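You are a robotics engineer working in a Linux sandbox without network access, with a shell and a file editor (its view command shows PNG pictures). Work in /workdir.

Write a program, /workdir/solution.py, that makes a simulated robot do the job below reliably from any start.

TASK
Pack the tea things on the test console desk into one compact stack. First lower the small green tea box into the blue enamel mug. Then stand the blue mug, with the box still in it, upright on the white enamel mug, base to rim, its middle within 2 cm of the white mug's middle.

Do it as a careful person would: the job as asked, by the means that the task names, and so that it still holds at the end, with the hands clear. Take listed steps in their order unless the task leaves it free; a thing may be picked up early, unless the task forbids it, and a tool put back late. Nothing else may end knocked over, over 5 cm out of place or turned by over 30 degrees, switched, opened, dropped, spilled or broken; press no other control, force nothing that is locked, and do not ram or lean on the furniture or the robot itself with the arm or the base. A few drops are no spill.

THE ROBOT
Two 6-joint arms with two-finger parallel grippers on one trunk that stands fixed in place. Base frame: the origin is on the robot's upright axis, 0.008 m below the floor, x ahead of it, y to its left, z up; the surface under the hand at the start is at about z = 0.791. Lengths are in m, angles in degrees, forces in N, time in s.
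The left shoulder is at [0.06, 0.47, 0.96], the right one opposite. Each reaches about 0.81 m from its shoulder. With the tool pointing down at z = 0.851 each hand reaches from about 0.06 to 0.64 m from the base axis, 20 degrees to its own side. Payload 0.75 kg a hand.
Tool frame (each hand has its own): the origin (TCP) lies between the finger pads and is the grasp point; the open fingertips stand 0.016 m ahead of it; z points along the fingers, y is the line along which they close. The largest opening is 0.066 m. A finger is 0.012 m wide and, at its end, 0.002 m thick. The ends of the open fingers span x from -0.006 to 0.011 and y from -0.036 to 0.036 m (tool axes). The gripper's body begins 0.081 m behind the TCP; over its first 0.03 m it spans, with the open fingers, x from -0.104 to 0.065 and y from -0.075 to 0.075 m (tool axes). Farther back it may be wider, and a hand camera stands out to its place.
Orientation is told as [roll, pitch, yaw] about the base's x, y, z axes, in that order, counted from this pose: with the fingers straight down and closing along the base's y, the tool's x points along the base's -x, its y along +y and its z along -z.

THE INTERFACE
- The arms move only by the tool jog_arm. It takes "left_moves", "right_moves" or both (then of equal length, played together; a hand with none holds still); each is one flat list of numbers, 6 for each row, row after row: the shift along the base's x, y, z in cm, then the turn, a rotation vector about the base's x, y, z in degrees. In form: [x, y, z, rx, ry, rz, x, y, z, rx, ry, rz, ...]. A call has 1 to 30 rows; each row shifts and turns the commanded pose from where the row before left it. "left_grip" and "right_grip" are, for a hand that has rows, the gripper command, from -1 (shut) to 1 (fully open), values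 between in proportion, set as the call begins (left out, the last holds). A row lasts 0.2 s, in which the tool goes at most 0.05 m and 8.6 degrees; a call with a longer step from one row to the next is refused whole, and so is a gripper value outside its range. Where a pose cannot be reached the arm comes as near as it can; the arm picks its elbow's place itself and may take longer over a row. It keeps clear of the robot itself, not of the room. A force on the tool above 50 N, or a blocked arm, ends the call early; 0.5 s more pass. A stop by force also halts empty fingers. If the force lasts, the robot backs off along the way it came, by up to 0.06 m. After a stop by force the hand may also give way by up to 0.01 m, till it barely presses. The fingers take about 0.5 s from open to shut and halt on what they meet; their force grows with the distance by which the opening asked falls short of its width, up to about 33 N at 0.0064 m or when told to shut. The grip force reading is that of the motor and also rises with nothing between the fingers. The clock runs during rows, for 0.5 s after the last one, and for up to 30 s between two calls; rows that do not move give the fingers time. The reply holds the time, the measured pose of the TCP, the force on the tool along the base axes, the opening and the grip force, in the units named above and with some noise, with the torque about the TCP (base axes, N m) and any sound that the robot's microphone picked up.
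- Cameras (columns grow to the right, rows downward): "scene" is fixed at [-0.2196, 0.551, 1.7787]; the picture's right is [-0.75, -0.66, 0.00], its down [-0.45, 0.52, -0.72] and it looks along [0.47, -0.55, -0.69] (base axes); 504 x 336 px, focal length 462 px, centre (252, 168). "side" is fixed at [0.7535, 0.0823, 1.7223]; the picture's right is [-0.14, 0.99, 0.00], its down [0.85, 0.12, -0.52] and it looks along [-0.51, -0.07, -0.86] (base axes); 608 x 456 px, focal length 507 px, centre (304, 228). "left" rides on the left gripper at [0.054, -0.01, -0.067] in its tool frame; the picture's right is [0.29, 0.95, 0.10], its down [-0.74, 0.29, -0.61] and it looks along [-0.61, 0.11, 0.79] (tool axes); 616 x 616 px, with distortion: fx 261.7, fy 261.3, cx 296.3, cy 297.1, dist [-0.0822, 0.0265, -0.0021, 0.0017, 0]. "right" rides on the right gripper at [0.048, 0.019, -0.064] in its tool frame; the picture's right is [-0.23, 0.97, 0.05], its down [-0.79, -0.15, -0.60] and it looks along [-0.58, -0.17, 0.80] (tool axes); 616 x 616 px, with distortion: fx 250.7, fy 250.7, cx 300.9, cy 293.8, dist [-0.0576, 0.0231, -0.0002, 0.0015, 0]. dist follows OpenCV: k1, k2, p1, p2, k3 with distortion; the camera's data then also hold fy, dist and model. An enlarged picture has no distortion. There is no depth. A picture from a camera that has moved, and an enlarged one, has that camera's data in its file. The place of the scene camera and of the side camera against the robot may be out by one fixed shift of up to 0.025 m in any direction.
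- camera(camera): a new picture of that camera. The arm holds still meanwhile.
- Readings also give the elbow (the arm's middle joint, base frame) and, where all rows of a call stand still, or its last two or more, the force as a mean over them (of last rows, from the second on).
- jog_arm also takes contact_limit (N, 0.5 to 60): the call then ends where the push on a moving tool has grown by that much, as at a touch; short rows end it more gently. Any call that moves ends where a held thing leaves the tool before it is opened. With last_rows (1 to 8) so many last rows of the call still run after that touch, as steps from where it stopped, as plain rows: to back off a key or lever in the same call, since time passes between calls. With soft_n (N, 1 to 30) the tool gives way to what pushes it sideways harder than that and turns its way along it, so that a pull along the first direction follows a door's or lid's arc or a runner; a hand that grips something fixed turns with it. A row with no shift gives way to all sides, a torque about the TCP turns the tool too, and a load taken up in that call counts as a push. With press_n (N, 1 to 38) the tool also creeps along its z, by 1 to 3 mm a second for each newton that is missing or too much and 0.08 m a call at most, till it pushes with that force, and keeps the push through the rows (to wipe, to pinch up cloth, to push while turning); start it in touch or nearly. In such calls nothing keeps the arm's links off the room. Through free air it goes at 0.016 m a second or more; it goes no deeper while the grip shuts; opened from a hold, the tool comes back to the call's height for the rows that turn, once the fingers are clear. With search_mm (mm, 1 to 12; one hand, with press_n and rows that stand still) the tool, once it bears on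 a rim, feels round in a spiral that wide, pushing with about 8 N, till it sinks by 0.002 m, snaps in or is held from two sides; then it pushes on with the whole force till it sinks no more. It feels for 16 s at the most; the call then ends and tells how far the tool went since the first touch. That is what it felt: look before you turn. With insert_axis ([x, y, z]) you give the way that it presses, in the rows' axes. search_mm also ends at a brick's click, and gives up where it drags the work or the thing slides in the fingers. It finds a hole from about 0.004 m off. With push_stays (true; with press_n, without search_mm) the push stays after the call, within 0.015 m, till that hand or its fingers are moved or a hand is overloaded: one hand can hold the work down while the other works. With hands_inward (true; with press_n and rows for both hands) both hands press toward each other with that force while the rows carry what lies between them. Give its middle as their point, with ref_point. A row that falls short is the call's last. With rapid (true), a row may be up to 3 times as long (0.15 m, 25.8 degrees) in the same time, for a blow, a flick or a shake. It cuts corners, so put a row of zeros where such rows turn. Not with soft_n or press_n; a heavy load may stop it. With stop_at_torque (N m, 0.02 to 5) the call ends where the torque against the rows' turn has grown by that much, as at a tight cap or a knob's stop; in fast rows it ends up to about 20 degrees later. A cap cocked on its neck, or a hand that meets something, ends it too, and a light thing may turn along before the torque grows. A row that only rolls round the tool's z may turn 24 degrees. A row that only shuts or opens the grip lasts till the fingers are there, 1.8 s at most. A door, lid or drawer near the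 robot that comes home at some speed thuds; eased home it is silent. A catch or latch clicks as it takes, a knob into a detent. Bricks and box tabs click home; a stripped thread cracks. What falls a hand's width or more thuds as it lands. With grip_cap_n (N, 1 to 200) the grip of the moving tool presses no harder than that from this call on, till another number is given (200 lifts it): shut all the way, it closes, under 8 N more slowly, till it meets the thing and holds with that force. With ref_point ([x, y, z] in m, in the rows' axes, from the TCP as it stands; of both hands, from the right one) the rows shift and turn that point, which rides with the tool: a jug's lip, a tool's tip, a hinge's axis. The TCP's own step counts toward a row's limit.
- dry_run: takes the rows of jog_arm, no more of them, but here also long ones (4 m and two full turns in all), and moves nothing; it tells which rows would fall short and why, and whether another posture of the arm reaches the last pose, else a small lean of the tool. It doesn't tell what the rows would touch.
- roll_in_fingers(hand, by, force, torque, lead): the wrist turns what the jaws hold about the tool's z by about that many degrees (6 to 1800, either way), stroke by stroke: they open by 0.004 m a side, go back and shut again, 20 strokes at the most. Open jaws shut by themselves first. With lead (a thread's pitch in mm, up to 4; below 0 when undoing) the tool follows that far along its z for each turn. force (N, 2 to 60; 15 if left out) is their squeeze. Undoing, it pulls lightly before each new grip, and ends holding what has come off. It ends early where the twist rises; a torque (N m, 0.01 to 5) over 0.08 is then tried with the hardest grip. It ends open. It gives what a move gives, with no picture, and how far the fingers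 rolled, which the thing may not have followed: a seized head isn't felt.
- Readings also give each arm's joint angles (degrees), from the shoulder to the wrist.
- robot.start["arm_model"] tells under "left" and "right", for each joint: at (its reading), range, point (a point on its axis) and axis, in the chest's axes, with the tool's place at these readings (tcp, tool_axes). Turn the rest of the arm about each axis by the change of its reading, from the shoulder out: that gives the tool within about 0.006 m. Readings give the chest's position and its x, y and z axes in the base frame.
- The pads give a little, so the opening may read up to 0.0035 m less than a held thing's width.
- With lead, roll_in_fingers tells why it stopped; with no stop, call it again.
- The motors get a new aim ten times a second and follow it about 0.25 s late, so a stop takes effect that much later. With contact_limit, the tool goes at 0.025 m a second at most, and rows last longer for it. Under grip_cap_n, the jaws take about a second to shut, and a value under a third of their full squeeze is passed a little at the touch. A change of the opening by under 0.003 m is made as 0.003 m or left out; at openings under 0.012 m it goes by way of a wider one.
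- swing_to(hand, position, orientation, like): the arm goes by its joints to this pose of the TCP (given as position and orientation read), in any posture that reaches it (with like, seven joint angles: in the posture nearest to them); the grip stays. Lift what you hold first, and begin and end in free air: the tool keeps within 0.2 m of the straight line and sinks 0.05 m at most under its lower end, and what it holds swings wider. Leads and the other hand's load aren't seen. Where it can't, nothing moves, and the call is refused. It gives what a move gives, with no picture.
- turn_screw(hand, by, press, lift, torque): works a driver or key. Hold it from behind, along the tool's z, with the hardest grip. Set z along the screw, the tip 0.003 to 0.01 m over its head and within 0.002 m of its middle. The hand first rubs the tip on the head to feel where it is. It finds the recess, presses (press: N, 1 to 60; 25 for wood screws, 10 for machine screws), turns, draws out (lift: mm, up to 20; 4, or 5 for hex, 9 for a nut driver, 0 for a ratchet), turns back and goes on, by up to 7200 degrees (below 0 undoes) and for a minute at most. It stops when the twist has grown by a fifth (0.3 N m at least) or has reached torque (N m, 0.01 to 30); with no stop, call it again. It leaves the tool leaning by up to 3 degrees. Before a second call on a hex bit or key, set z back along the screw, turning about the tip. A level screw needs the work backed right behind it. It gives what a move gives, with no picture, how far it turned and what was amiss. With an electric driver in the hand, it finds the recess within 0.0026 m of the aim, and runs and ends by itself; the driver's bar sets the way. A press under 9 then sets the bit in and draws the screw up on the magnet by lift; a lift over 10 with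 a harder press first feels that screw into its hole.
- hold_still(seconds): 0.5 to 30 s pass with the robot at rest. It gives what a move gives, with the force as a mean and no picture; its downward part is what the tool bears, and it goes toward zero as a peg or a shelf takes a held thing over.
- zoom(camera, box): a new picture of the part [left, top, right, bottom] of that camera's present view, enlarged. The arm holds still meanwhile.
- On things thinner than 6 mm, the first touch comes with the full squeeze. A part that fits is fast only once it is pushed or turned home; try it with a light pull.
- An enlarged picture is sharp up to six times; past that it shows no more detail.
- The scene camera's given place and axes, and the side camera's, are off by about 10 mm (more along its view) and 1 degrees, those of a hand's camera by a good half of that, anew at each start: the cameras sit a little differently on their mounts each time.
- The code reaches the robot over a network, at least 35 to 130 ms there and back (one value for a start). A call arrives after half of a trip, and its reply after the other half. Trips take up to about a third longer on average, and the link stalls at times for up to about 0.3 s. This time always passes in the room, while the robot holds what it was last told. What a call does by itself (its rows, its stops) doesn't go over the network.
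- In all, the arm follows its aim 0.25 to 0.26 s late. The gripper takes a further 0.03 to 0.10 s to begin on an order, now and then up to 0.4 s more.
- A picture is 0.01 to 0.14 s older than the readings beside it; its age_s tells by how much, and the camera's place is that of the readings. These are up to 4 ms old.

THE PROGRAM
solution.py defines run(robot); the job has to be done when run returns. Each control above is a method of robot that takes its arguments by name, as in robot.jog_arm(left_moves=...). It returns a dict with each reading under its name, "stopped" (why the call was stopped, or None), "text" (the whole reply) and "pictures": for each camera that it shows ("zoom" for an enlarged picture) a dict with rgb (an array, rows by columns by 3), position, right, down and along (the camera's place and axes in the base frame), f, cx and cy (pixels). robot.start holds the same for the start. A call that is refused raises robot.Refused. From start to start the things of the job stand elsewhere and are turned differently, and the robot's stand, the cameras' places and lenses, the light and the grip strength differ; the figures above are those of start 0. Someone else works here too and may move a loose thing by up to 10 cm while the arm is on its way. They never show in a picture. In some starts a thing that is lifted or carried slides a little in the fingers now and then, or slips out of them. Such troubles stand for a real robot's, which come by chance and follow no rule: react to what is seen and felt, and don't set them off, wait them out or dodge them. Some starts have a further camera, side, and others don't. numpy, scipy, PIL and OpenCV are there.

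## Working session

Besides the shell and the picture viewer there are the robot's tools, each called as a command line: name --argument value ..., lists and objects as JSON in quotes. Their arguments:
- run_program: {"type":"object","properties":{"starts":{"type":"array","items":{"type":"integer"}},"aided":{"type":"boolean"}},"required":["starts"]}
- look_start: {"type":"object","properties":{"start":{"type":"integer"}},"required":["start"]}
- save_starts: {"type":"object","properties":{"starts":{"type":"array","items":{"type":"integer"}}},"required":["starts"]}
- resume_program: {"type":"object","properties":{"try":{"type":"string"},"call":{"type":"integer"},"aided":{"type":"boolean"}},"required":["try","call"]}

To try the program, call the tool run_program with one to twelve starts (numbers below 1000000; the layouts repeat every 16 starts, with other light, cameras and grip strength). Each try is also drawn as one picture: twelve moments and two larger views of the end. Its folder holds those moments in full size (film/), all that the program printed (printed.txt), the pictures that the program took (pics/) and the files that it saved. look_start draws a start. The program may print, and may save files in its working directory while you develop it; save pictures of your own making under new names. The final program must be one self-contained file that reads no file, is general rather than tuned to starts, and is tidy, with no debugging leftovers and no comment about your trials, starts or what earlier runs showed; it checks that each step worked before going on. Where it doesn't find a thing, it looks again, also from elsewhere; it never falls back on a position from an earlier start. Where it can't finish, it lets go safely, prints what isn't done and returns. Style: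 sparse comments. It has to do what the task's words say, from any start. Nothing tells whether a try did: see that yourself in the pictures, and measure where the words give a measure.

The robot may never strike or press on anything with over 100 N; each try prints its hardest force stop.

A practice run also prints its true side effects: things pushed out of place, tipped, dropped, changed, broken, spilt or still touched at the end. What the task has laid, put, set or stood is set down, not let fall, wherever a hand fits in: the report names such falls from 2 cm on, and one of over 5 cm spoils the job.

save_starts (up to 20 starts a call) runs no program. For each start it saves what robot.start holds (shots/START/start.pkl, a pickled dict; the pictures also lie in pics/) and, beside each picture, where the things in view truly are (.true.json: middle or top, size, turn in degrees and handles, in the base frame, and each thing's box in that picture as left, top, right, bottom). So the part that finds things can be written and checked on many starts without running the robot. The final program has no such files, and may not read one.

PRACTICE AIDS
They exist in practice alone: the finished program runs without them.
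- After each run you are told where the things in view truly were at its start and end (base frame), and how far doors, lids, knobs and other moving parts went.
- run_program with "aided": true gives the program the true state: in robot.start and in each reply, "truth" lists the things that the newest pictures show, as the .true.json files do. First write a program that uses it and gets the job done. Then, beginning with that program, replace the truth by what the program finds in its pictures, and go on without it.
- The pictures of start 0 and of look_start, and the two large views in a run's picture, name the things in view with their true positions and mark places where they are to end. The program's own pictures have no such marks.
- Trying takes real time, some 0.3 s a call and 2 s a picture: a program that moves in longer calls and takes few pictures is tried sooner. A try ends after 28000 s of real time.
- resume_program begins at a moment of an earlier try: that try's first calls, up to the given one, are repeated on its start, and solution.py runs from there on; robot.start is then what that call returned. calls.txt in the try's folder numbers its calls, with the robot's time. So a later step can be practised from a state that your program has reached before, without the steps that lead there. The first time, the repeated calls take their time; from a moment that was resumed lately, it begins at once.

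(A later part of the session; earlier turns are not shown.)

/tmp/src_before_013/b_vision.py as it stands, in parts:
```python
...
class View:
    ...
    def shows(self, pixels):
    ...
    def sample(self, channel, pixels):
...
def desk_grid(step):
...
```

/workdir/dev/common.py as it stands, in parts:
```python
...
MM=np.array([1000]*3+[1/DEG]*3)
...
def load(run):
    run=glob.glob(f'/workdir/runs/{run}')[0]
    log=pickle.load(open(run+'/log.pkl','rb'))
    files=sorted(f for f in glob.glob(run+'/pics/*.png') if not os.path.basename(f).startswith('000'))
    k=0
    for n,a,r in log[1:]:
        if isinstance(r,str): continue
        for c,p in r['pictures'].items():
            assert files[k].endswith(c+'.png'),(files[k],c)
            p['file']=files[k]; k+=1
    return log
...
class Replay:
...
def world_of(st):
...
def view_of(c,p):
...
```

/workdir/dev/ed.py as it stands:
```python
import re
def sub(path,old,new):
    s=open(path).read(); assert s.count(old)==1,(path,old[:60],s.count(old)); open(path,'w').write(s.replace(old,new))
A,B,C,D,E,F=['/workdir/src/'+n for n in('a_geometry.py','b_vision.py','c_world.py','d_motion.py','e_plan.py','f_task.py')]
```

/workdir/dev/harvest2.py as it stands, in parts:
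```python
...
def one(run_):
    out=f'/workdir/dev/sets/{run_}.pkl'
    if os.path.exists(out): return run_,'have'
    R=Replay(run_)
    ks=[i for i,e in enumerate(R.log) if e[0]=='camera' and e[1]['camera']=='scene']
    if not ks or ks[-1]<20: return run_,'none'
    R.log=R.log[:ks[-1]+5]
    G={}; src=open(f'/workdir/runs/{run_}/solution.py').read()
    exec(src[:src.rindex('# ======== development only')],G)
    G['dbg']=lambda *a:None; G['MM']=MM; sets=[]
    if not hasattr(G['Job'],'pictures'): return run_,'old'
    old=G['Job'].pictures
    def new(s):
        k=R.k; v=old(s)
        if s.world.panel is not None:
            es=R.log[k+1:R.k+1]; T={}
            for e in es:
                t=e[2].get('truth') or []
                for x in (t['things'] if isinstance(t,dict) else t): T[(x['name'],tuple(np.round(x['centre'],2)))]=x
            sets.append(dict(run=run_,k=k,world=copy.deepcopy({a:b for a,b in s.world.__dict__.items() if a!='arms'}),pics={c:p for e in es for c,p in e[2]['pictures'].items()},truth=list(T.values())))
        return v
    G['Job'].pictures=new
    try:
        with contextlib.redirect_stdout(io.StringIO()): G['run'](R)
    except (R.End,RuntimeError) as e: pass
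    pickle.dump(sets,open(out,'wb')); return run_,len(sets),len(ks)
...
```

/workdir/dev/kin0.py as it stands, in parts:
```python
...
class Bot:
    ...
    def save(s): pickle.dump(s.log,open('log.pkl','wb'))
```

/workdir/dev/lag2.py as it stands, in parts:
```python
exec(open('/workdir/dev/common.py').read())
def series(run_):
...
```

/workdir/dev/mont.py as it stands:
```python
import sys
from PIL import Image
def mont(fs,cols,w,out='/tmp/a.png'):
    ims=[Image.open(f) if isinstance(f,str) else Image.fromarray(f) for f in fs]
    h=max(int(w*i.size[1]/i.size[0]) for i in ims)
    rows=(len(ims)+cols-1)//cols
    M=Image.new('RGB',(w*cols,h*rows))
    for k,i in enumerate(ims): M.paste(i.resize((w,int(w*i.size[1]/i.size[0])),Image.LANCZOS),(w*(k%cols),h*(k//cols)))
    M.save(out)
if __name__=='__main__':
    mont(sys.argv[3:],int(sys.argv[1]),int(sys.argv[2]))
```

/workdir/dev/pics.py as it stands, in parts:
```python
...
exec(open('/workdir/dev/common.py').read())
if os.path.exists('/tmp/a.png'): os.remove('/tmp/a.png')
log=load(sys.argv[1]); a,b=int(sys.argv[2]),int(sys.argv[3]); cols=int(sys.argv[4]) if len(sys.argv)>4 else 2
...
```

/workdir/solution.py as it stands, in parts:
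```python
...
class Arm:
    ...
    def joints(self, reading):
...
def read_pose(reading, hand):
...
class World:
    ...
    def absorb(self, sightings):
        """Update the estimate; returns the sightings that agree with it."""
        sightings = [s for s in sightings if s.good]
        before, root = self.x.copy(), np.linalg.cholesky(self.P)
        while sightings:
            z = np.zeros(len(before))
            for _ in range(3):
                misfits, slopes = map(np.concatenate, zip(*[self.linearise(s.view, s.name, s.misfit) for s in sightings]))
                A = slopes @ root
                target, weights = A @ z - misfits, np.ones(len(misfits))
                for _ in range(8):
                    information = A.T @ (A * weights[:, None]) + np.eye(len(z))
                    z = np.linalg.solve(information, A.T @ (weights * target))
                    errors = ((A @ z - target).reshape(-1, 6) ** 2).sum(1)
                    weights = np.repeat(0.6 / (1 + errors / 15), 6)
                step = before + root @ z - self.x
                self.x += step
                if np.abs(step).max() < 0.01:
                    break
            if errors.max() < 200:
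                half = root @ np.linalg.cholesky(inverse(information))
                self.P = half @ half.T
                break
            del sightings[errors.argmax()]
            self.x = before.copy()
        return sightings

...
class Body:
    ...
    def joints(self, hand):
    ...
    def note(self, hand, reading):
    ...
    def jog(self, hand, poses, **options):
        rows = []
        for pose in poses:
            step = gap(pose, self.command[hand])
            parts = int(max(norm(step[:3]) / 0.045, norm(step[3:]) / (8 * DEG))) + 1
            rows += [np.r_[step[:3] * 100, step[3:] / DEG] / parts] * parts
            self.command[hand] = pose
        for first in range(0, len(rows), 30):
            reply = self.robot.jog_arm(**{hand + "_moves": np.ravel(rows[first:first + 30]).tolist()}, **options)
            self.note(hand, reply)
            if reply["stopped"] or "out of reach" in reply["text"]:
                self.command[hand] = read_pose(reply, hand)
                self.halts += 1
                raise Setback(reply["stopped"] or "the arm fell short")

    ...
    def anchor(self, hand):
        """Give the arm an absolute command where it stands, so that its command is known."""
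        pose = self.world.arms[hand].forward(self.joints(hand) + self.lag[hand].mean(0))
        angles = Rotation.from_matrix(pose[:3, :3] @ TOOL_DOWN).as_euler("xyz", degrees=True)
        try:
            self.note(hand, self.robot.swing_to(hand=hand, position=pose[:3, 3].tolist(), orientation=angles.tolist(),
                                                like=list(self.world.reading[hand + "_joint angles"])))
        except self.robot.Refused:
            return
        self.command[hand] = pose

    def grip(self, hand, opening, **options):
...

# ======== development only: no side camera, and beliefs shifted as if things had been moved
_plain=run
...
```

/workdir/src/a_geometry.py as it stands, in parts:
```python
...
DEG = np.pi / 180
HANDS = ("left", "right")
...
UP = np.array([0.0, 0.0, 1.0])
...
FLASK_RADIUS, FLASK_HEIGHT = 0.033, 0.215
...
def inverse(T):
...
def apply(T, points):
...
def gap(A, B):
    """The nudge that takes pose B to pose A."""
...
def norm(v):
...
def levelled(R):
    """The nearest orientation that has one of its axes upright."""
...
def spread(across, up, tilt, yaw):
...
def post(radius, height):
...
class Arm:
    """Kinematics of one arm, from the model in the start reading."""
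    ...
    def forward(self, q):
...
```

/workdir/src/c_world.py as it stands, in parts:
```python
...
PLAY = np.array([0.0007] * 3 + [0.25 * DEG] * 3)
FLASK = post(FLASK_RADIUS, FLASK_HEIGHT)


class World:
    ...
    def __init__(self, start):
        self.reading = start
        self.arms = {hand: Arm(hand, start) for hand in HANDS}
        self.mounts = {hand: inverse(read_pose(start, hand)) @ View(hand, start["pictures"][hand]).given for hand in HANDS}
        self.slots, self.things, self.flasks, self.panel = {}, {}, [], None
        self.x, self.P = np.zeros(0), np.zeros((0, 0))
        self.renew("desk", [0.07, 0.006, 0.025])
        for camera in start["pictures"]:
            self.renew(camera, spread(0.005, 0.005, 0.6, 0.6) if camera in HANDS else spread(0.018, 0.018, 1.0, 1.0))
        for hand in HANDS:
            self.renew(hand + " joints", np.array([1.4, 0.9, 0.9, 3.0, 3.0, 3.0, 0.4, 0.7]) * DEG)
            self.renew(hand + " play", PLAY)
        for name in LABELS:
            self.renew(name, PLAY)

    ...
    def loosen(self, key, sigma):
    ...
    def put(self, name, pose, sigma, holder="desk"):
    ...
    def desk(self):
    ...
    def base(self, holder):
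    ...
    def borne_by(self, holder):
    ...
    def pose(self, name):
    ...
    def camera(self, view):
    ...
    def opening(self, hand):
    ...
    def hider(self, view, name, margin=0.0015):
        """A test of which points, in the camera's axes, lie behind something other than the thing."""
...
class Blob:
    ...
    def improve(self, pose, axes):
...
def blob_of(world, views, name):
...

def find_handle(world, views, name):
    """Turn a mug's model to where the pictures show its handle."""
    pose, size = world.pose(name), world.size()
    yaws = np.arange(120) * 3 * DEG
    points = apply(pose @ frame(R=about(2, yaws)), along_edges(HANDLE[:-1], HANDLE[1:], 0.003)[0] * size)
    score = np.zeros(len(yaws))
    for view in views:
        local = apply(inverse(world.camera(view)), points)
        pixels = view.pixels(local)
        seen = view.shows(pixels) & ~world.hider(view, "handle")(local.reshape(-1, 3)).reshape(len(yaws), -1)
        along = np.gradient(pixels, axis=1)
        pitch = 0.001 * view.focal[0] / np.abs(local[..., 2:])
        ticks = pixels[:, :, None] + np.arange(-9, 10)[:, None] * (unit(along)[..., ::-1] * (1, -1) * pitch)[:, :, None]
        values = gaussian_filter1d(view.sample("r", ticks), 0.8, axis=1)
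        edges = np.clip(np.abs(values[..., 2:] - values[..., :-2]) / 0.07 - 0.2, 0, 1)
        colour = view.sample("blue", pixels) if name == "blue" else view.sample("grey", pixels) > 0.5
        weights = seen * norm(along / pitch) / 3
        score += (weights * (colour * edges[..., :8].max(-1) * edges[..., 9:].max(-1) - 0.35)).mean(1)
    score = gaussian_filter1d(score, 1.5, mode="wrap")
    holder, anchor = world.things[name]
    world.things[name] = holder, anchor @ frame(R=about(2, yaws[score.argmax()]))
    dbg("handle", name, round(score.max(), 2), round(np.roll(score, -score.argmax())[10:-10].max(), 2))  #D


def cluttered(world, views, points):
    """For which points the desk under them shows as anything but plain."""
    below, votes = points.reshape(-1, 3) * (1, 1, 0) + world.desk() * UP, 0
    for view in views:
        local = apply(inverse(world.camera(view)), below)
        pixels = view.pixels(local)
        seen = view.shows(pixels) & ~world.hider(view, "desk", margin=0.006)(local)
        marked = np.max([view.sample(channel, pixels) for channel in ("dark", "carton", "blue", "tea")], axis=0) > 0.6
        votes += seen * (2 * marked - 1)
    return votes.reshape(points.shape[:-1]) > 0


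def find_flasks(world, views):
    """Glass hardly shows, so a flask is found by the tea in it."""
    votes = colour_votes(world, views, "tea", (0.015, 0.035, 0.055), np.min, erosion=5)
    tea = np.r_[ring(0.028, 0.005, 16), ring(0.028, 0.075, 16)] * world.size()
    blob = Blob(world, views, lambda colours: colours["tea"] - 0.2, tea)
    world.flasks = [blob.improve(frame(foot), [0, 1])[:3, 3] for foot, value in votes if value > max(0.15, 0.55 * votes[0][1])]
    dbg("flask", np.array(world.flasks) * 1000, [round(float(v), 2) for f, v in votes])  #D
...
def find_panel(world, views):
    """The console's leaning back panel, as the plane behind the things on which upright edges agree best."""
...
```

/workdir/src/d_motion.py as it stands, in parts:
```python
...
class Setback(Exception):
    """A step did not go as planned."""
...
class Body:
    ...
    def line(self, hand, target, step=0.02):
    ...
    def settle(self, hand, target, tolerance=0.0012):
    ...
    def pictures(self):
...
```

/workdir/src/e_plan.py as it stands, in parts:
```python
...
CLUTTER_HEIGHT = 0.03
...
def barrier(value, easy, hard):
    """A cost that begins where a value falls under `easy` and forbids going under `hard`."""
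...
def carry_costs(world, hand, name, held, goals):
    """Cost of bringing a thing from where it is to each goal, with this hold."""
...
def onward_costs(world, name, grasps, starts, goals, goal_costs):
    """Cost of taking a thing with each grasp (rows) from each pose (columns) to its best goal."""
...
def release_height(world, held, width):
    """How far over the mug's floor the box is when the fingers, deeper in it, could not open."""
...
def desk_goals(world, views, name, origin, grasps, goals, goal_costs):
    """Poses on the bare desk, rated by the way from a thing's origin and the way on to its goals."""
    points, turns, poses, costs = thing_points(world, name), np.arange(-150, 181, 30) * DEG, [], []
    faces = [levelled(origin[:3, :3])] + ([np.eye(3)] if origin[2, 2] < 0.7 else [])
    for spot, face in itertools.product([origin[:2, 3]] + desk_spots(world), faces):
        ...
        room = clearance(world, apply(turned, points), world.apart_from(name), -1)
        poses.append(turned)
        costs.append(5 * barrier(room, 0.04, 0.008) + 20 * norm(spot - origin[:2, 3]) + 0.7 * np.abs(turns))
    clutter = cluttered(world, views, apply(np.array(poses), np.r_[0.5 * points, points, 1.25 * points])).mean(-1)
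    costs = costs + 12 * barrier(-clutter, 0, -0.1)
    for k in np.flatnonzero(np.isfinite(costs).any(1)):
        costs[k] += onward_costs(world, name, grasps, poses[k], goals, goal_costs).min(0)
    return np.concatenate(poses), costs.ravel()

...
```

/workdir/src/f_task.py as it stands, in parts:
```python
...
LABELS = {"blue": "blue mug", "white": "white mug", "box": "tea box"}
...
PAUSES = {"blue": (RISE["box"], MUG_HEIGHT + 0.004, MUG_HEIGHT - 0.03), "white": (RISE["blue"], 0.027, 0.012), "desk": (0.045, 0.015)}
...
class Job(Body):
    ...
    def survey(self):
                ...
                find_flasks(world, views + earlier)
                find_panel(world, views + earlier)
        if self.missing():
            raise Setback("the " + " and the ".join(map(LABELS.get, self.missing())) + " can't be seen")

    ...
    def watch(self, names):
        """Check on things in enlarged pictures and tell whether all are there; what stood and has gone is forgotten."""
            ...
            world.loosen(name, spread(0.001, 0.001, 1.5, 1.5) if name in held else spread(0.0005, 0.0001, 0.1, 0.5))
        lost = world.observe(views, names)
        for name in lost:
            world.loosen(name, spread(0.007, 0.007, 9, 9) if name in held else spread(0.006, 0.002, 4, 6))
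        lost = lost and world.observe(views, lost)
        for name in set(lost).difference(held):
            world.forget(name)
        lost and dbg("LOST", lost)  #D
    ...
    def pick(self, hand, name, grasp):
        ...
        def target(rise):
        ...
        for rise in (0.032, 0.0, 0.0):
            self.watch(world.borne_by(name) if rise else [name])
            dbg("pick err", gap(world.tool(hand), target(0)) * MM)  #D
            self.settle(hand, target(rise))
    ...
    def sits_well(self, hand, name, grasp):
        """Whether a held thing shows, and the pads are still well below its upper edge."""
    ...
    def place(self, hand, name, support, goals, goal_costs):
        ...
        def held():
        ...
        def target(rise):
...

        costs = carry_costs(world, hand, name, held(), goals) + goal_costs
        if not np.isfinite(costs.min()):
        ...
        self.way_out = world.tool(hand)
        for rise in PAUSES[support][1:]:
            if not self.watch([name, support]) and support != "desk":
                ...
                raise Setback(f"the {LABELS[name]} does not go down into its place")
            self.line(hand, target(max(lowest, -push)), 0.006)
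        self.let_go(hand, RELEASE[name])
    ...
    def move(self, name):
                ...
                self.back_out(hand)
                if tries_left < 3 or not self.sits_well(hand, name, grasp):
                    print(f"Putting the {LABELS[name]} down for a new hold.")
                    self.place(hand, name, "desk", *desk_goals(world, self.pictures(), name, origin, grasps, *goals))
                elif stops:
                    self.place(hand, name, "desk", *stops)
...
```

```bash
cd /workdir && cat > /tmp/l3.py <<'EOF'
exec(open('/workdir/dev/lag2.py').read().split("if __name__")[0])
run_,h,a,b=sys.argv[1],sys.argv[2],int(sys.argv[3]),int(sys.argv[4])
log=pickle.load(open(f'/workdir/runs/{run_}/log.pkl','rb')); arm=Arm(h,log[0][2])
S={k:(c,p,q) for k,c,p,q in series(run_)[h]}
for k in range(a,min(b+1,len(log))):
    n,A,r=log[k]
    if isinstance(r,str): continue
    if r.get('stopped') or n=='swing_to' or n=='hold_still': print(k,n,r['stopped'],np.array(r[h+'_position'])*1000,r[h+'_orientation'])
    if k in S and (len(S[k][0])>8):
        c,p,q=S[k]; g=gap(arm.forward((c[-1]+[0,1.3,.4,0,0,0])*DEG),arm.forward(q*DEG))*MM
        print(k,len(c)-1,'lag',(c[-1]-q).round(1),'q',q.round().astype(int),'cart',g.round(1), [l for l in r['text'].split('\n') if not re.match(r'(time|left|right|chest)',l)][:2])
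EOF
sed -i '1i import re' /tmp/l3.py; export OMP_NUM_THREADS=1; python3 /tmp/l3.py 014_start31 left 0 345; python3 /tmp/l3.py 013_start23 left 0 300
```

```text
2 swing_to None [ 372.1  445.2 1069.4] [0.0, 0.6, 0.1]
3 17 lag [-0.4 -0.8 -0.1  0.3 -0.2 -0.3] q [-45 -45 131   0  65   0] cart [-0.  -1.1 -4.   0.6  0.4 -0.1] []
6 swing_to None [ 220.5  310.1 1064. ] [0.0, -29.6, -45.1]
23 28 lag [-0.2 -0.4 -0.7  0.   0.1  0.2] q [-53  45  66   6  66 120] cart [-1.9 -0.3 -7.1  0.6  0.4 -0.3] []
31 28 lag [-0.  -0.5 -0.3  0.1  0.2 -0.2] q [-45 -45 130  -1  65  -2] cart [ 0.5 -0.1 -4.3  0.8  0.8  0.2] []
42 30 lag [ 0.  -0.5 -0.3  0.1 -0.4  0.2] q [-41  37  79   0  64 139] cart [-0.6  1.3 -7.5  0.4  0.4 -0.2] []
70 jog_arm stopped in row 5 (left hand): the held thing left the tool; the commanded pose is now the measured one [431.5 142.4 809.7] [-0.9, -0.9, -179.7]
71 hold_still None [431.5 142.3 809.7] [-0.9, -0.9, -179.7]
72 hold_still None [431.5 142.4 809.7] [-0.9, -0.9, -179.7]
74 30 lag [ 1.  -2.8  3.3 -1.6 -2.7  1.3] q [-47 -44 126   2  68  -5] cart [ -3.5   2.2 -14.9  -1.    0.3  -0.4] []
86 30 lag [ 0.3  0.6 -0.1 -0.3 -0.3  0.5] q [-41  35  80   0  64 138] cart [ -2.4   4.1 -17.5   1.    1.6  -0. ] []
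114 30 lag [ 0.1 -0.6  3.1 -1.  -4.   0.6] q [-51  17 101   2  66 -12] cart [ -6.7   4.8 -20.6  -0.4   0.8  -0. ] []
135 19 lag [  0.4   2.6   2.3  37.8  -0.8 -37.2] q [-51  18 135  72   8 -89] cart [-12.8  14.9 -27.2   1.2   1.5  -0.8] []
147 hold_still None [311.6 203.4 770.3] [0.5, -24.6, -33.0]
148 9 lag [ 0.2 -0.6  2.2 -0.6 -3.6  0.4] q [-50  19 100   2  67 -13] cart [ -3.4   3.4 -17.1  -0.6   0.3   0. ] []
155 15 lag [ 0.4 -0.7  2.4 -0.8 -3.6  0.7] q [-43  28  94  -6  80 -23] cart [ -4.5   4.6 -16.7  -0.6   0.3   0.6] []
159 hold_still None [320.6 198.2 853.3] [3.5, 22.1, -17.3]
167 30 lag [ 0.2  0.6  0.5 -0.3 -0.4  0. ] q [-57  36  84  37  60  85] cart [ -4.    7.9 -21.5   1.9   1.6   0.2] []
180 8 lag [-0.4  1.8 -1.  -0.6  0.2  0.1] q [-47  55  67   3  57 131] cart [-10.9   3.6 -25.9   1.6   2.2  -0.2] []
186 30 lag [ 1.4 -3.   3.7 -1.7 -3.   1.7] q [-46 -42 126   1  67  -4] cart [ -2.9   3.6 -16.3  -1.    0.2  -0.2] []
204 28 lag [-0.2  0.5  1.5  4.8 -2.3 -5.6] q [ -65   34  101   54   43 -105] cart [ -2.3   4.1 -19.2  -0.3  -0.7  -0.6] []
234 27 lag [ 0.4 -0.9  3.  -0.2 -3.4  0.8] q [-37  40  77 -12 111 -30] cart [ -6.1   6.1 -18.1  -0.1   0.5   0.6] []
254 10 lag [ 0.5  0.2  1.7 -0.1 -4.   2. ] q [-33  51  79 -22  98 -26] cart [ -4.4   5.7 -22.9  -0.8  -0.4   0.4] []
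262 28 lag [ 1.5 -1.4  3.1 -1.9 -2.9  2.1] q [-45 -43 130   2  64  -5] cart [ -1.1   1.5 -19.4  -0.2   1.   -0.5] []
279 30 lag [-0.2  1.4 -0.  -0.1 -1.1 -0.2] q [-61   4 123  23  51  99] cart [ -3.5   1.1 -17.6   1.6   1.3  -0.3] []
308 17 lag [ 0.4  1.1  0.8 -0.5 -0.7  1. ] q [-39  18 101 -14  77 134] cart [ -5.4   5.5 -19.8   1.2   2.6  -0.1] []
324 12 lag [ 0.3  1.8 -0.2 -0.3 -0.   0.9] q [-38  30 107 -15  58 142] cart [ -8.    7.5 -19.9   1.6   2.7  -0.3] []
330 28 lag [ 1.  -2.7  3.5 -1.6 -3.1  1.8] q [-46 -41 125   3  67  -3] cart [ -3.1   2.  -16.   -0.8   0.1  -0.8] []
337 28 lag [-0.7 -0.2  2.   1.5 -3.9 -2. ] q [-56  28  96   9  58 -82] cart [ -4.    1.8 -18.4  -0.1  -1.1  -0.1] []
342 28 lag [ 0.9 -2.8  2.8 -1.3 -2.6  1.3] q [-45 -42 126   2  67  -2] cart [ -2.7   2.1 -11.4  -1.1  -0.2  -0.4] []
2 swing_to None [ 347.5  232.8 1076.3] [0.5, 0.8, 0.0]
3 15 lag [-0.  -0.9  0.1 -0.  -0.3  0.4] q [-45 -45 130   0  65   0] cart [ 0.2 -0.4 -4.7  0.6  0.4 -0.3] []
6 swing_to None [ 220.5  309.3 1064.4] [0.1, -29.6, -45.0]
27 28 lag [ 0.1 -0.4 -0.7  0.1 -0.3 -0. ] q [-34  30  71   1  78 -34] cart [ 2.5  0.1 -6.6  0.2  0.2  0.1] []
57 hold_still None [468.4 187.2 970.8] [-1.1, 26.4, -2.6]
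58 hold_still None [468.4 187.2 970.8] [-1.1, 26.4, -2.6]
60 29 lag [ 0.6  5.6 -6.  -0.5  7.3  0.7] q [-47 -51 135   2  57  -2] cart [ 4.8 -3.1 -2.6  6.2  6.   0.2] []
78 30 lag [ 2.6 -3.7  4.6 -5.8 -6.9  2.5] q [ -44   24   72    2   87 -135] cart [ 3.  -1.2 -5.6 -7.2  0.7  0.8] []
79 8 lag [  1.4  -5.4   8.5  -3.6 -10.3   1.7] q [ -43   40   62   -1   87 -155] cart [-0.8  1.2 -9.5 -6.3 -1.7  1.1] []
112 jog_arm stopped in row 5 (left hand): the held thing left the tool; the commanded pose is now the measured one [418.5 124.2 901.3] [6.8, -3.1, 110.5]
113 hold_still None [418.5 124.2 901.3] [6.8, -3.1, 110.5]
114 hold_still None [418.5 124.2 901.3] [6.8, -3.1, 110.5]
121 30 lag [-1.3 -2.5  3.4  1.6 -3.4 -0.9] q [-34 -34 118  -9  68 -15] cart [ -2.7   1.2 -15.9   0.6  -1.1   0.1] []
122 9 lag [-1.3 -2.4  3.4  1.5 -3.4 -1.9] q [-44 -48 130  -3  64   3] cart [ -1.    0.6 -16.9  -0.1  -0.7   0.6] []
139 30 lag [-0.4  0.7 -0.1  0.5 -0.2 -0.7] q [ -42   17   80   -7   77 -127] cart [ -0.8  -1.2 -18.3   1.8   1.4   0.2] []
140 8 lag [-0.2  1.1  0.   0.1 -0.1 -0.3] q [ -42   31   75   -7   73 -148] cart [ -4.8   2.  -23.1   2.    2.   -0. ] []
162 30 lag [-1.3 -2.7  3.8  1.5 -3.5 -1. ] q [-44 -37 114  -1  74 -13] cart [ -1.7   0.6 -16.7   0.2  -1.2  -0.1] []
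180 30 lag [-0.1  0.9  0.2  0.2 -1.4 -0.4] q [ -28   -7  120  -29   41 -102] cart [  2.4   0.8 -17.6   1.1   1.4   0.8] []
205 jog_arm stopped in row 5 (left hand): the held thing left the tool; the commanded pose is now the measured one [409.1 210.1 989.6] [-9.2, 29.2, 94.3]
206 hold_still None [409.1 210.1 989.6] [-9.2, 29.2, 94.2]
207 hold_still None [409.1 210.1 989.6] [-9.2, 29.2, 94.2]
209 30 lag [-1.2 -1.4  2.1  1.6 -2.1 -2.1] q [-47 -46 129   1  66  -1] cart [  0.    0.  -13.4   0.6  -0.2   0.6] []
227 30 lag [ 0.1  0.7  0.6  0.  -0.5 -0.3] q [ -31  -14  123  -18   39 -111] cart [ -0.9   1.9 -19.2   1.3   2.3   0.5] []
228 9 lag [ 0.4  0.8  0.2 -1.6  0.2  1.7] q [ -24    5  125  -34   20 -118] cart [ -4.9   3.2 -17.8   0.6   2.4  -0. ] []
254 30 lag [-0.8 -1.6  1.6  2.3 -0.2 -2.7] q [-75  -2 101  53  69 -90] cart [-1.9  3.  -4.2 -0.  -1.6  0.3] []
277 11 lag [-0.4  1.4  0.4  1.6  1.1 -2.9] q [ -73    9  131   86   48 -135] cart [ -1.4   5.  -16.5   1.5  -0.3   0.6] []
286 28 lag [-1.5 -0.8  2.1  1.9 -2.2 -2.3] q [-46 -44 128   1  68  -1] cart [  0.8  -0.7 -15.3   1.1  -0.2   0.6] []
```

```bash
cd /workdir && for r in 007_start0 008_start0 010_start100 012_start18; do echo == $r; grep -n -B3 -A1 'self.anchor(' runs/$r/solution.py | cut -c1-130; done; python3 - <<'EOF'
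import pickle,glob,numpy as np
for f in sorted(glob.glob('/workdir/runs/*/log.pkl')):
    log=pickle.load(open(f,'rb'))
    for k,(n,A,r) in enumerate(log):
        if n=='swing_to' and k>12:
            h=A['hand']; p=next(e[2] for e in log[k-1::-1] if not isinstance(e[2],str))
            print(f.split('/')[-2],k, r[:100] if isinstance(r,str) else (np.round((np.array(r[h+'_position'])-p[h+'_position'])*1000,1),round(r['time']-p['time'],1),r['stopped'],r[h+'_gripper_width']), str(p['stopped'])[:60])
EOF
```

```text
== 007_start0
1200-
1201-    def begin(self):
1202-        for hand in HANDS:
1203:            self.anchor(hand)
1204-            self.line(hand, shifted(self.world.tool(hand), 0.04 * UP))
--
1335-                    raise RuntimeError("holding")
1336-                self.world.forget(hand)
1337-                self.withdraw(hand)
1338:                self.anchor(hand)
1339-
== 008_start0
1397-            except Setback as trouble:
1398-                print("Leaving upward instead:", trouble)
1399-        if np.abs(post - self.joints(hand)).max() > 15 * DEG:
1400:            self.anchor(hand)
1401-            self.sweep(hand, self.joints(hand) - (0, 10 * DEG, 0, 0, 0, 0), post)
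== 010_start100
1403-            except Setback as trouble:
1404-                print("Leaving upward instead:", trouble)
1405-        if world.panel is None or np.abs(post - self.joints(hand)).max() > 15 * DEG:
1406:            self.anchor(hand)
1407-            self.sweep(hand, self.joints(hand) - (0, 10 * DEG, 0, 0, 0, 0), post)
== 012_start18
1412-            except Setback as trouble:
1413-                print("Leaving upward instead:", trouble)
1414-        if world.panel is None or np.abs(post - self.joints(hand)).max() > 15 * DEG:
1415:            self.anchor(hand)
1416-            self.sweep(hand, self.joints(hand) - (0, 10 * DEG, 0, 0, 0, 0), post)
007_start7 125 (array([-0.1, -0.6,  0.1]), 0.9, None, 0.0657) None
013_start17 64 (array([-2.7,  0.1,  1.2]), 0.8, None, 0.0125) None
```

```bash
cd /workdir && cat > /tmp/e6.py <<'EOF'
exec(open('/workdir/dev/ed.py').read())
sub(D,'''                self.command[hand] = read_pose(reply, hand)
''','''                self.anchor(hand)
''')
sub(D,'''        pose = self.world.arms[hand].forward(self.joints(hand) + self.lag[hand].mean(0))
''','''        pose = self.command[hand] = self.world.arms[hand].forward(self.joints(hand) + self.lag[hand].mean(0))
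''')
sub(D,'''        try:
            self.note(hand, self.robot.swing_to''','''        with contextlib.suppress(self.robot.Refused):
            self.note(hand, self.robot.swing_to''')
sub(D,'''        except self.robot.Refused:
            return
        self.command[hand] = pose
''','')
EOF
python3 /tmp/e6.py; cat > dev/harvest3.py <<'EOF'
# logs the surprise of every absorb in watch, and dumps world + views of watches in which a held thing needed a second try
exec(open('/workdir/dev/common.py').read())
import copy,io
def one(run_):
    R=Replay(run_); G={}; src=open(f'/workdir/runs/{run_}/solution.py').read()
    src=src[:src.rindex('# ======== development only')].replace("                half = root @ np.linalg.cholesky","                ZZ.append((round(z@z),round(errors.max()),sorted({s.name for s in sightings})))\n                half = root @ np.linalg.cholesky")
    exec(src,G); G['dbg']=lambda *a:None; G['MM']=MM; ZZ=G['ZZ']=[]; rec=[]; sets=[]
    old=G['Job'].watch; obs=G['World'].observe; n=[0]
    def observe(s,*a): n[0]+=1; return obs(s,*a)
    def new(s,names):
        k=R.k; w=copy.deepcopy({a:b for a,b in s.world.__dict__.items() if a not in('arms',)}); ZZ.clear(); n[0]=0
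        v=old(s,names); rec.append((R.k,n[0],ZZ[:]))
        if n[0]>1 or any(z[0]>60 for z in ZZ): w['reading']={**w['reading'],'pictures':{}}; sets.append(dict(run=run_,k=R.k,names=names,ok=v,world=w,pics={e[1]['camera']:list(e[2]['pictures'].values())[0] for e in R.log[k+1:R.k+1]},truth=sum([e[2].get('truth') or [] for e in R.log[k+1:R.k+1]],[])))
        return v
    G['Job'].watch=new; G['World'].observe=observe
    try:
        with contextlib.redirect_stdout(io.StringIO()): G['run'](R)
    except (R.End,RuntimeError) as e: pass
    return run_,rec,sets
from multiprocessing import Pool
runs=sorted(os.path.basename(f) for a in sys.argv[1:] for f in glob.glob('/workdir/runs/'+a))
with Pool(2) as p: res=p.map(one,runs,1)
pickle.dump(sum((r[2] for r in res),[]),open('/workdir/dev/watches.pkl','wb'))
z=np.array([x[0] for r in res for k,n,Z in r[1] for x in Z]); print(np.percentile(z,[50,90,97,99]),len(z))
for r in res: print(r[0],[(k,n,x) for k,n,Z in r[1] for x in Z if x[0]>40])
EOF
time OMP_NUM_THREADS=1 python3 dev/harvest3.py '010_*' 008_start11 009_start6 012_start18 012_start30 011_start16 '014_start3[1245]'; grep -h -A3 'place err' runs/01[03]_*/dbg.txt | grep 'place err' | python3 -c "
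import sys,re,numpy as np
E=np.array([[float(x) for x in re.findall(r'-?\d+\.\d*',l)[:6]] for l in sys.stdin])
for lo,hi in((80,95),(22,32)):
    e=E[(E[:,2]>lo)&(E[:,2]<hi)]; print(np.sort(np.hypot(e[:,0],e[:,1])).round(1),np.sort(np.hypot(e[:,3],e[:,4])).round(1))"
```

```text
[ 1.   13.9  26.37 45.16] 522
008_start11 [(166, 1, (80, 17, ['blue']))]
009_start6 []
010_start100 []
010_start101 []
010_start102 [(57, 1, (47, 144, ['box'])), (128, 1, (42, 50, ['blue', 'box']))]
010_start103 [(60, 1, (47, 54, ['blue', 'box']))]
010_start104 []
010_start105 []
010_start106 []
010_start107 []
010_start108 []
010_start109 []
010_start110 [(122, 1, (63, 80, ['blue', 'white']))]
010_start111 []
011_start16 []
012_start18 []
012_start30 []
014_start31 [(158, 2, (78, 29, ['blue', 'box'])), (266, 2, (46, 20, ['blue']))]
014_start32 []
014_start34 []
014_start35 []
[0.1 0.4 0.4 0.4 0.5 0.5 0.5 0.6 0.6 0.6 0.6 0.7 0.8 0.8 0.9 1.  1.1 1.1
 1.5 2.4] [0.  0.1 0.1 0.1 0.2 0.2 0.2 0.2 0.2 0.3 0.3 0.4 0.4 0.4 0.5 0.5 0.5 0.7
 0.9 2.4]
[0.3 0.3 0.7 0.8 0.8 0.9 1.  1.  1.  1.1 1.4 1.5 1.7 1.9 2.2 2.5 4.8 7.5] [0.1 0.2 0.2 0.3 0.3 0.4 0.4 0.4 0.4 0.4 0.5 0.5 0.5 0.7 0.8 0.9 2.1 4.9]
real	4m37.757s
user	8m58.388s
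sys	0m2.920s
```

```bash
cd /workdir && cat > dev/regain.py <<'EOF'
exec(open('/workdir/dev/common.py').read())
dbg=lambda *a:None
for c in pickle.load(open('/workdir/dev/watches.pkl','rb')):
    w0=world_of(c['world']); held=[n for n in c['names'] if n in w0.things and w0.things[n][0] in HANDS]
    if not held: continue
    n=held[0]; views=[view_of(k,p) for k,p in c['pics'].items()]; line=f"{c['run'].replace('_start','/')} #{c['k']} {n} {len(views)}v"
    for mode in ('small','loose','blob'):
        w=world_of(c['world']); P=w.pose(n); t=time.time()
        if mode=='small': w.loosen(n,spread(.001,.001,1.5,1.5))
        elif mode=='loose': w.loosen(n,spread(.007,.007,9,9))
        else:
            blob=blob_of(w,views,n); Q=P
            for _ in range(2): Q=blob.improve(Q,list(range(5+(n=='box'))))
            w.put(n,Q,spread(.005,.005,6,6),w.things[n][0])
        lost=w.observe(views,[n]); g=gap(w.pose(n),P)*MM
        if mode=='small' and not lost: line=''; break
        if mode!='small': line+=f" | {mode} {'LOST' if lost else 'ok'} {g.round().astype(int)} {time.time()-t:.1f}s"
    if line: print(line)
EOF
OMP_NUM_THREADS=1 python3 dev/regain.py
```

```text
011/16 #53 box 3v | loose ok [ -3   0 -39   0   0   1] 0.3s | blob ok [ -3   0 -41   0   0   1] 0.3s
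011/16 #92 box 3v | loose LOST [0 0 0 0 0 0] 0.1s | blob ok [-42  28  95 -27 -35   2] 0.3s
011/16 #96 box 3v | loose LOST [0 0 0 0 0 0] 0.2s | blob ok [-39  22  96 -25 -38  -5] 0.3s
011/16 #100 box 3v | loose LOST [0 0 0 0 0 0] 0.1s | blob ok [-46  27  95 -26 -38  -2] 0.3s
011/16 #108 box 3v | loose LOST [0 0 0 0 0 0] 0.1s | blob LOST [-20  56  95 -25 -36  -4] 0.3s
011/16 #112 box 3v | loose LOST [0 0 0 0 0 0] 0.1s | blob ok [-53  58 -44   5  83 -77] 0.3s
012/18 #217 box 4v | loose LOST [0 0 0 0 0 0] 0.4s | blob ok [ -2  11 -25  51 -28 -22] 0.4s
012/18 #224 box 4v | loose LOST [0 0 0 0 0 0] 0.4s | blob ok [ -2  11 -25  50 -28 -22] 0.4s
012/18 #229 box 4v | loose LOST [0 0 0 0 0 0] 0.4s | blob ok [ -1  18 -31  70 -25 -27] 0.4s
012/18 #238 box 4v | loose LOST [0 0 0 0 0 0] 0.4s | blob ok [ -1  18 -31  70 -25 -25] 0.4s
012/18 #247 box 4v | loose LOST [0 0 0 0 0 0] 0.3s | blob ok [ -1  19 -31  70 -24 -28] 0.4s
012/18 #252 box 4v | loose LOST [0 0 0 0 0 0] 0.4s | blob ok [ -5  18 -29  74 -15 -27] 0.4s
012/18 #259 box 4v | loose LOST [0 0 0 0 0 0] 0.4s | blob ok [ -5  17 -29  75 -15 -27] 0.4s
012/18 #264 box 4v | loose LOST [0 0 0 0 0 0] 0.4s | blob ok [ -3  17 -34  80 -16 -20] 0.4s
012/18 #272 box 4v | loose LOST [0 0 0 0 0 0] 0.4s | blob ok [ -2  19 -43  85 -17 -19] 0.3s
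012/18 #281 box 4v | loose LOST [0 0 0 0 0 0] 0.4s | blob ok [ -2  18 -44  85 -18 -18] 0.5s
014/31 #134 box 3v | loose ok [-5  3  2 15 25  0] 0.2s | blob ok [-5  3  2 16 25  0] 0.3s
014/31 #138 box 3v | loose LOST [0 0 0 0 0 0] 0.2s | blob LOST [ 11  -6  29 -29 -34 -23] 0.3s
014/31 #142 box 3v | loose LOST [-9 10  8 13 24  0] 0.4s | blob LOST [ 3 -1 45 19  7 -5] 0.5s
014/31 #146 box 3v | loose LOST [-12  11   9  10  26  -1] 0.3s | blob LOST [ 15  -1  44  17  15 -47] 0.4s
014/31 #153 box 3v | loose LOST [ 10  -9  27 -29 -36  -1] 0.3s | blob LOST [ 35 -18  18 -19  15 -43] 0.3s
014/31 #158 box 3v | loose ok [ 9  4 -7  2 -2 -2] 0.3s | blob LOST [  6   2  -5   2 -16  -6] 0.5s
014/31 #162 box 3v | loose ok [-2  2 -2 -1 -3 -2] 0.4s | blob LOST [ 17  -5 -11 -11   6 -23] 0.3s
014/31 #171 box 3v | loose LOST [-11   3   0   1 -29   1] 0.4s | blob LOST [ -2   8  -6  16 -19  -4] 0.4s
014/31 #179 box 3v | loose ok [10  8 10  1 -3  1] 0.3s | blob LOST [ 10  11 -11  12   7  -2] 0.5s
014/31 #257 box 3v | loose LOST [0 0 0 0 0 0] 0.2s | blob ok [  2  -4  34   1 -35   2] 0.4s
014/32 #230 blue 3v | loose LOST [0 0 0 0 0 0] 0.3s | blob LOST [ 37  41 -49 -28 -23   0] 0.5s
014/34 #195 blue 3v | loose ok [  9 -14  10  -9  -8  -5] 0.3s | blob ok [  9 -14  10  -8  -8  -6] 0.7s
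014/34 #206 blue 3v | loose ok [-19   8  -7   5  14   5] 0.3s | blob ok [-19   8  -7   5  14   5] 0.4s
```

```bash
cd /workdir && cat > /tmp/e7.py <<'EOF'
exec(open('/workdir/dev/ed.py').read())
s=open(C).read(); i=s.index('def cluttered'); j=s.index('def find_flasks')
s=s[:i]+'''def find_clutter(world, views):
    """Map where the desk shows as anything but plain; what is hidden now stays as it was seen before."""
    grid, votes = desk_grid(CLUTTER_STEP), 0
    for view in views:
        local = apply(inverse(world.camera(view)), grid)
        pixels = view.pixels(local)
        seen = view.shows(pixels)
        seen[seen] = ~world.hider(view, "desk", margin=0.008)(local[seen])
        marked = np.max([view.sample(channel, pixels) for channel in ("dark", "carton", "blue", "tea")], axis=0) > 0.55
        votes += seen * (2 * marked - 1)
    world.clutter = cv2.blur(np.float32(votes + 0.5 * np.sign(world.clutter)), (4, 4))


'''+s[j:]
open(C,'w').write(s)
sub(C,"FLASK = post(FLASK_RADIUS, FLASK_HEIGHT)\n","FLASK = post(FLASK_RADIUS, FLASK_HEIGHT)\nCLUTTER_STEP = 0.007\n")
sub(C,"self.slots, self.things, self.flasks, self.panel = {}, {}, [], None","self.slots, self.things, self.flasks, self.panel, self.clutter = {}, {}, [], None, -1")
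sub(E,'''    faces = [levelled(origin[:3, :3])]''','''    find_clutter(world, views)
    clutter = cKDTree(desk_grid(CLUTTER_STEP)[world.clutter > 0] + (world.desk() + CLUTTER_HEIGHT / 2) * UP)
    faces = [levelled(origin[:3, :3])]''')
sub(E,'''        poses.append(turned)
        costs.append(5 * barrier(room, 0.04, 0.008) + 20 * norm(spot - origin[:2, 3]) + 0.7 * np.abs(turns))
    clutter = cluttered(world, views, apply(np.array(poses), np.r_[0.5 * points, points, 1.25 * points])).mean(-1)
    costs = costs + 12 * barrier(-clutter, 0, -0.1)
    for k in np.flatnonzero(np.isfinite(costs).any(1)):
        costs[k] += onward_costs(world, name, grasps, poses[k], goals, goal_costs).min(0)
    return np.concatenate(poses), costs.ravel()''','''        cost = 5 * barrier(room, 0.04, 0.008) + 8 * barrier(clutter.query(apply(turned, points))[0].min(1), 0.04, 0.018)
        if np.isfinite(cost).any():
            cost += onward_costs(world, name, grasps, turned, goals, goal_costs).min(0)
        poses.append(turned)
        costs.append(cost + 20 * norm(spot - origin[:2, 3]) + 0.7 * np.abs(turns))
    return np.concatenate(poses), np.concatenate(costs)''')
sub(F,'''                find_panel(world, views + earlier)
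''','''                find_panel(world, views + earlier)
                find_clutter(world, views)
''')
# watch
sub(F,'''        lost = world.observe(views, names)
        for name in lost:
            world.loosen(name, spread(0.007, 0.007, 9, 9) if name in held else spread(0.006, 0.002, 4, 6))
        lost = lost and world.observe(views, lost)
        for name in set(lost).difference(held):
''','''        lost = [name for name in world.observe(views, names) if not regain(world, views, name)]
        for name in set(lost).difference(held):
''')
sub(C,'''def find_handle(''','''def regain(world, views, name):
    """A second try for a thing that is not quite in its place; a held one may have slid or swung far."""
    holder, pose = world.things[name][0], world.pose(name)
    if holder not in HANDS:
        world.loosen(name, spread(0.003, 0.001, 3, 2))
        return not world.observe(views, [name])
    blob, axes = blob_of(world, views, name), list(range(6 if name == "box" else 5))
    for guess in (blob.improve(blob.improve(pose, axes), axes), pose):
        world.put(name, guess, spread(0.006, 0.006, 8, 8), holder)
        if not world.observe(views, [name], trusted=False):
            return True
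    return False


def find_handle(''')
# pick
sub(F,'''            self.watch(world.borne_by(name) if rise else [name])
''','''            if not self.watch(world.borne_by(name) if rise else [name]):
                raise Setback(f"the {LABELS[name]} is not as it was expected")
''')
# place
s=open(F).read(); i=s.index('        for rise in PAUSES[support][1:]:'); j=s.index('            self.line(hand, target(max(lowest, -push)), 0.006)')
s=s[:i]+'''        for rise in PAUSES[support][:-1]:
            for tolerance in (0.003, 0.003, 0.004, 0.005):
                self.settle(hand, target(rise))
                if not self.watch([name, support]) and support != "desk":
                    raise Setback(f"the {LABELS[name]} or the {LABELS[support]} is not where it was expected")
                dbg("place err", error() * MM, world.opening(hand))  #D
                if norm(error()[:2]) + 0.03 * norm(error()[3:5]) < tolerance:
                    break
            else:
                raise Setback(f"the {LABELS[name]} can't be brought over its place")
        self.settle(hand, target(PAUSES[support][-1]))
        lowest = release_height(world, held(), world.opening(hand)) if support == "blue" else -1
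        for push in (0.002, 0.004, 0.006, None):
            self.watch([name])
            dbg("final err", error() * MM, round(lowest, 4))  #D
            if error()[2] < max(lowest, 0) + 0.004 and norm(error()[:2]) < 0.008:
                break
            if push is None or norm(error()[3:5]) > 12 * DEG:
                raise Setback(f"the {LABELS[name]} does not go down into its place")
'''+s[j:]
open(F,'w').write(s)
sub(F,'''        costs = carry_costs(world, hand, name, held(), goals)''','''        def error():
            return gap(world.pose(name), world.base(support) @ seat)

        costs = carry_costs(world, hand, name, held(), goals)''')
sub(F,'''                if tries_left < 3 or not self.sits_well(hand, name, grasp):
                    print(f"Putting the {LABELS[name]} down for a new hold.")
                    self.place(hand, name, "desk", *desk_goals(world, self.pictures(), name, origin, grasps, *goals))
''','''                if tries_left < 3:
                    print(f"Putting the {LABELS[name]} down for a new hold.")
                    self.place(hand, name, "desk", *desk_goals(world, self.pictures(), name, origin, grasps, *goals))
                elif not self.sits_well(hand, name, grasp):
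                    print(f"The {LABELS[name]} has slid in the fingers and is put back.")
                    self.place(hand, name, "desk", origin[None], 0)
''')
EOF
python3 /tmp/e7.py && cat > /tmp/cl.py <<'EOF'
exec(open('/workdir/dev/common.py').read())
ims=[]
for r,idx in(('014_start34',(0,3,4,5)),('014_start24',(0,4)),('014_start28',(0,)),('014_start29',(0,)),('014_start32',(0,)),('013_start20',(0,)),('011_start21',(0,)),('014_start35',(0,))):
    cs=pickle.load(open(f'/workdir/dev/sets/{r}.pkl','rb')); cl=-1
    for i in idx:
        c=cs[i]; w=world_of(c['world']); w.clutter=cl; views=[view_of(k,p) for k,p in c['pics'].items()]; t=time.time(); find_clutter(w,views); cl=w.clutter; print(r,c['k'],round(time.time()-t,1),end=' | ')
        im=cv2.resize(np.where(cl[...,None]>0,40,220).astype(np.uint8).repeat(3,2),None,fx=2,fy=2,interpolation=0)
        for n,col in(('blue',(0,0,255)),('white',(255,0,255)),('box',(0,200,0))):
            if n in w.things: p=w.pose(n)[:2,3]; cv2.circle(im,(int((p[1]+.6)/.0035),int((p[0]-.1)/.0035)),12 if n!='box' else 8,col,1)
        ims.append(np.pad(im[::-1,::-1],((2,2),(2,2),(0,0))))
Image.fromarray(np.vstack([np.hstack(ims[i:i+4]) for i in range(0,12,4)])).save('/tmp/a.png')
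EOF
OMP_NUM_THREADS=1 python3 /tmp/cl.py
```

```text
014_start34 30 0.1 | 014_start34 122 0.1 | 014_start34 131 0.1 | 014_start34 172 0.0 | 014_start24 30 0.1 | 014_start24 136 0.1 | 014_start28 30 0.1 | 014_start29 30 0.1 | 014_start32 30 0.1 | 013_start20 61 0.1 | 011_start21 20 0.1 | 014_start35 34 0.1 | 
```

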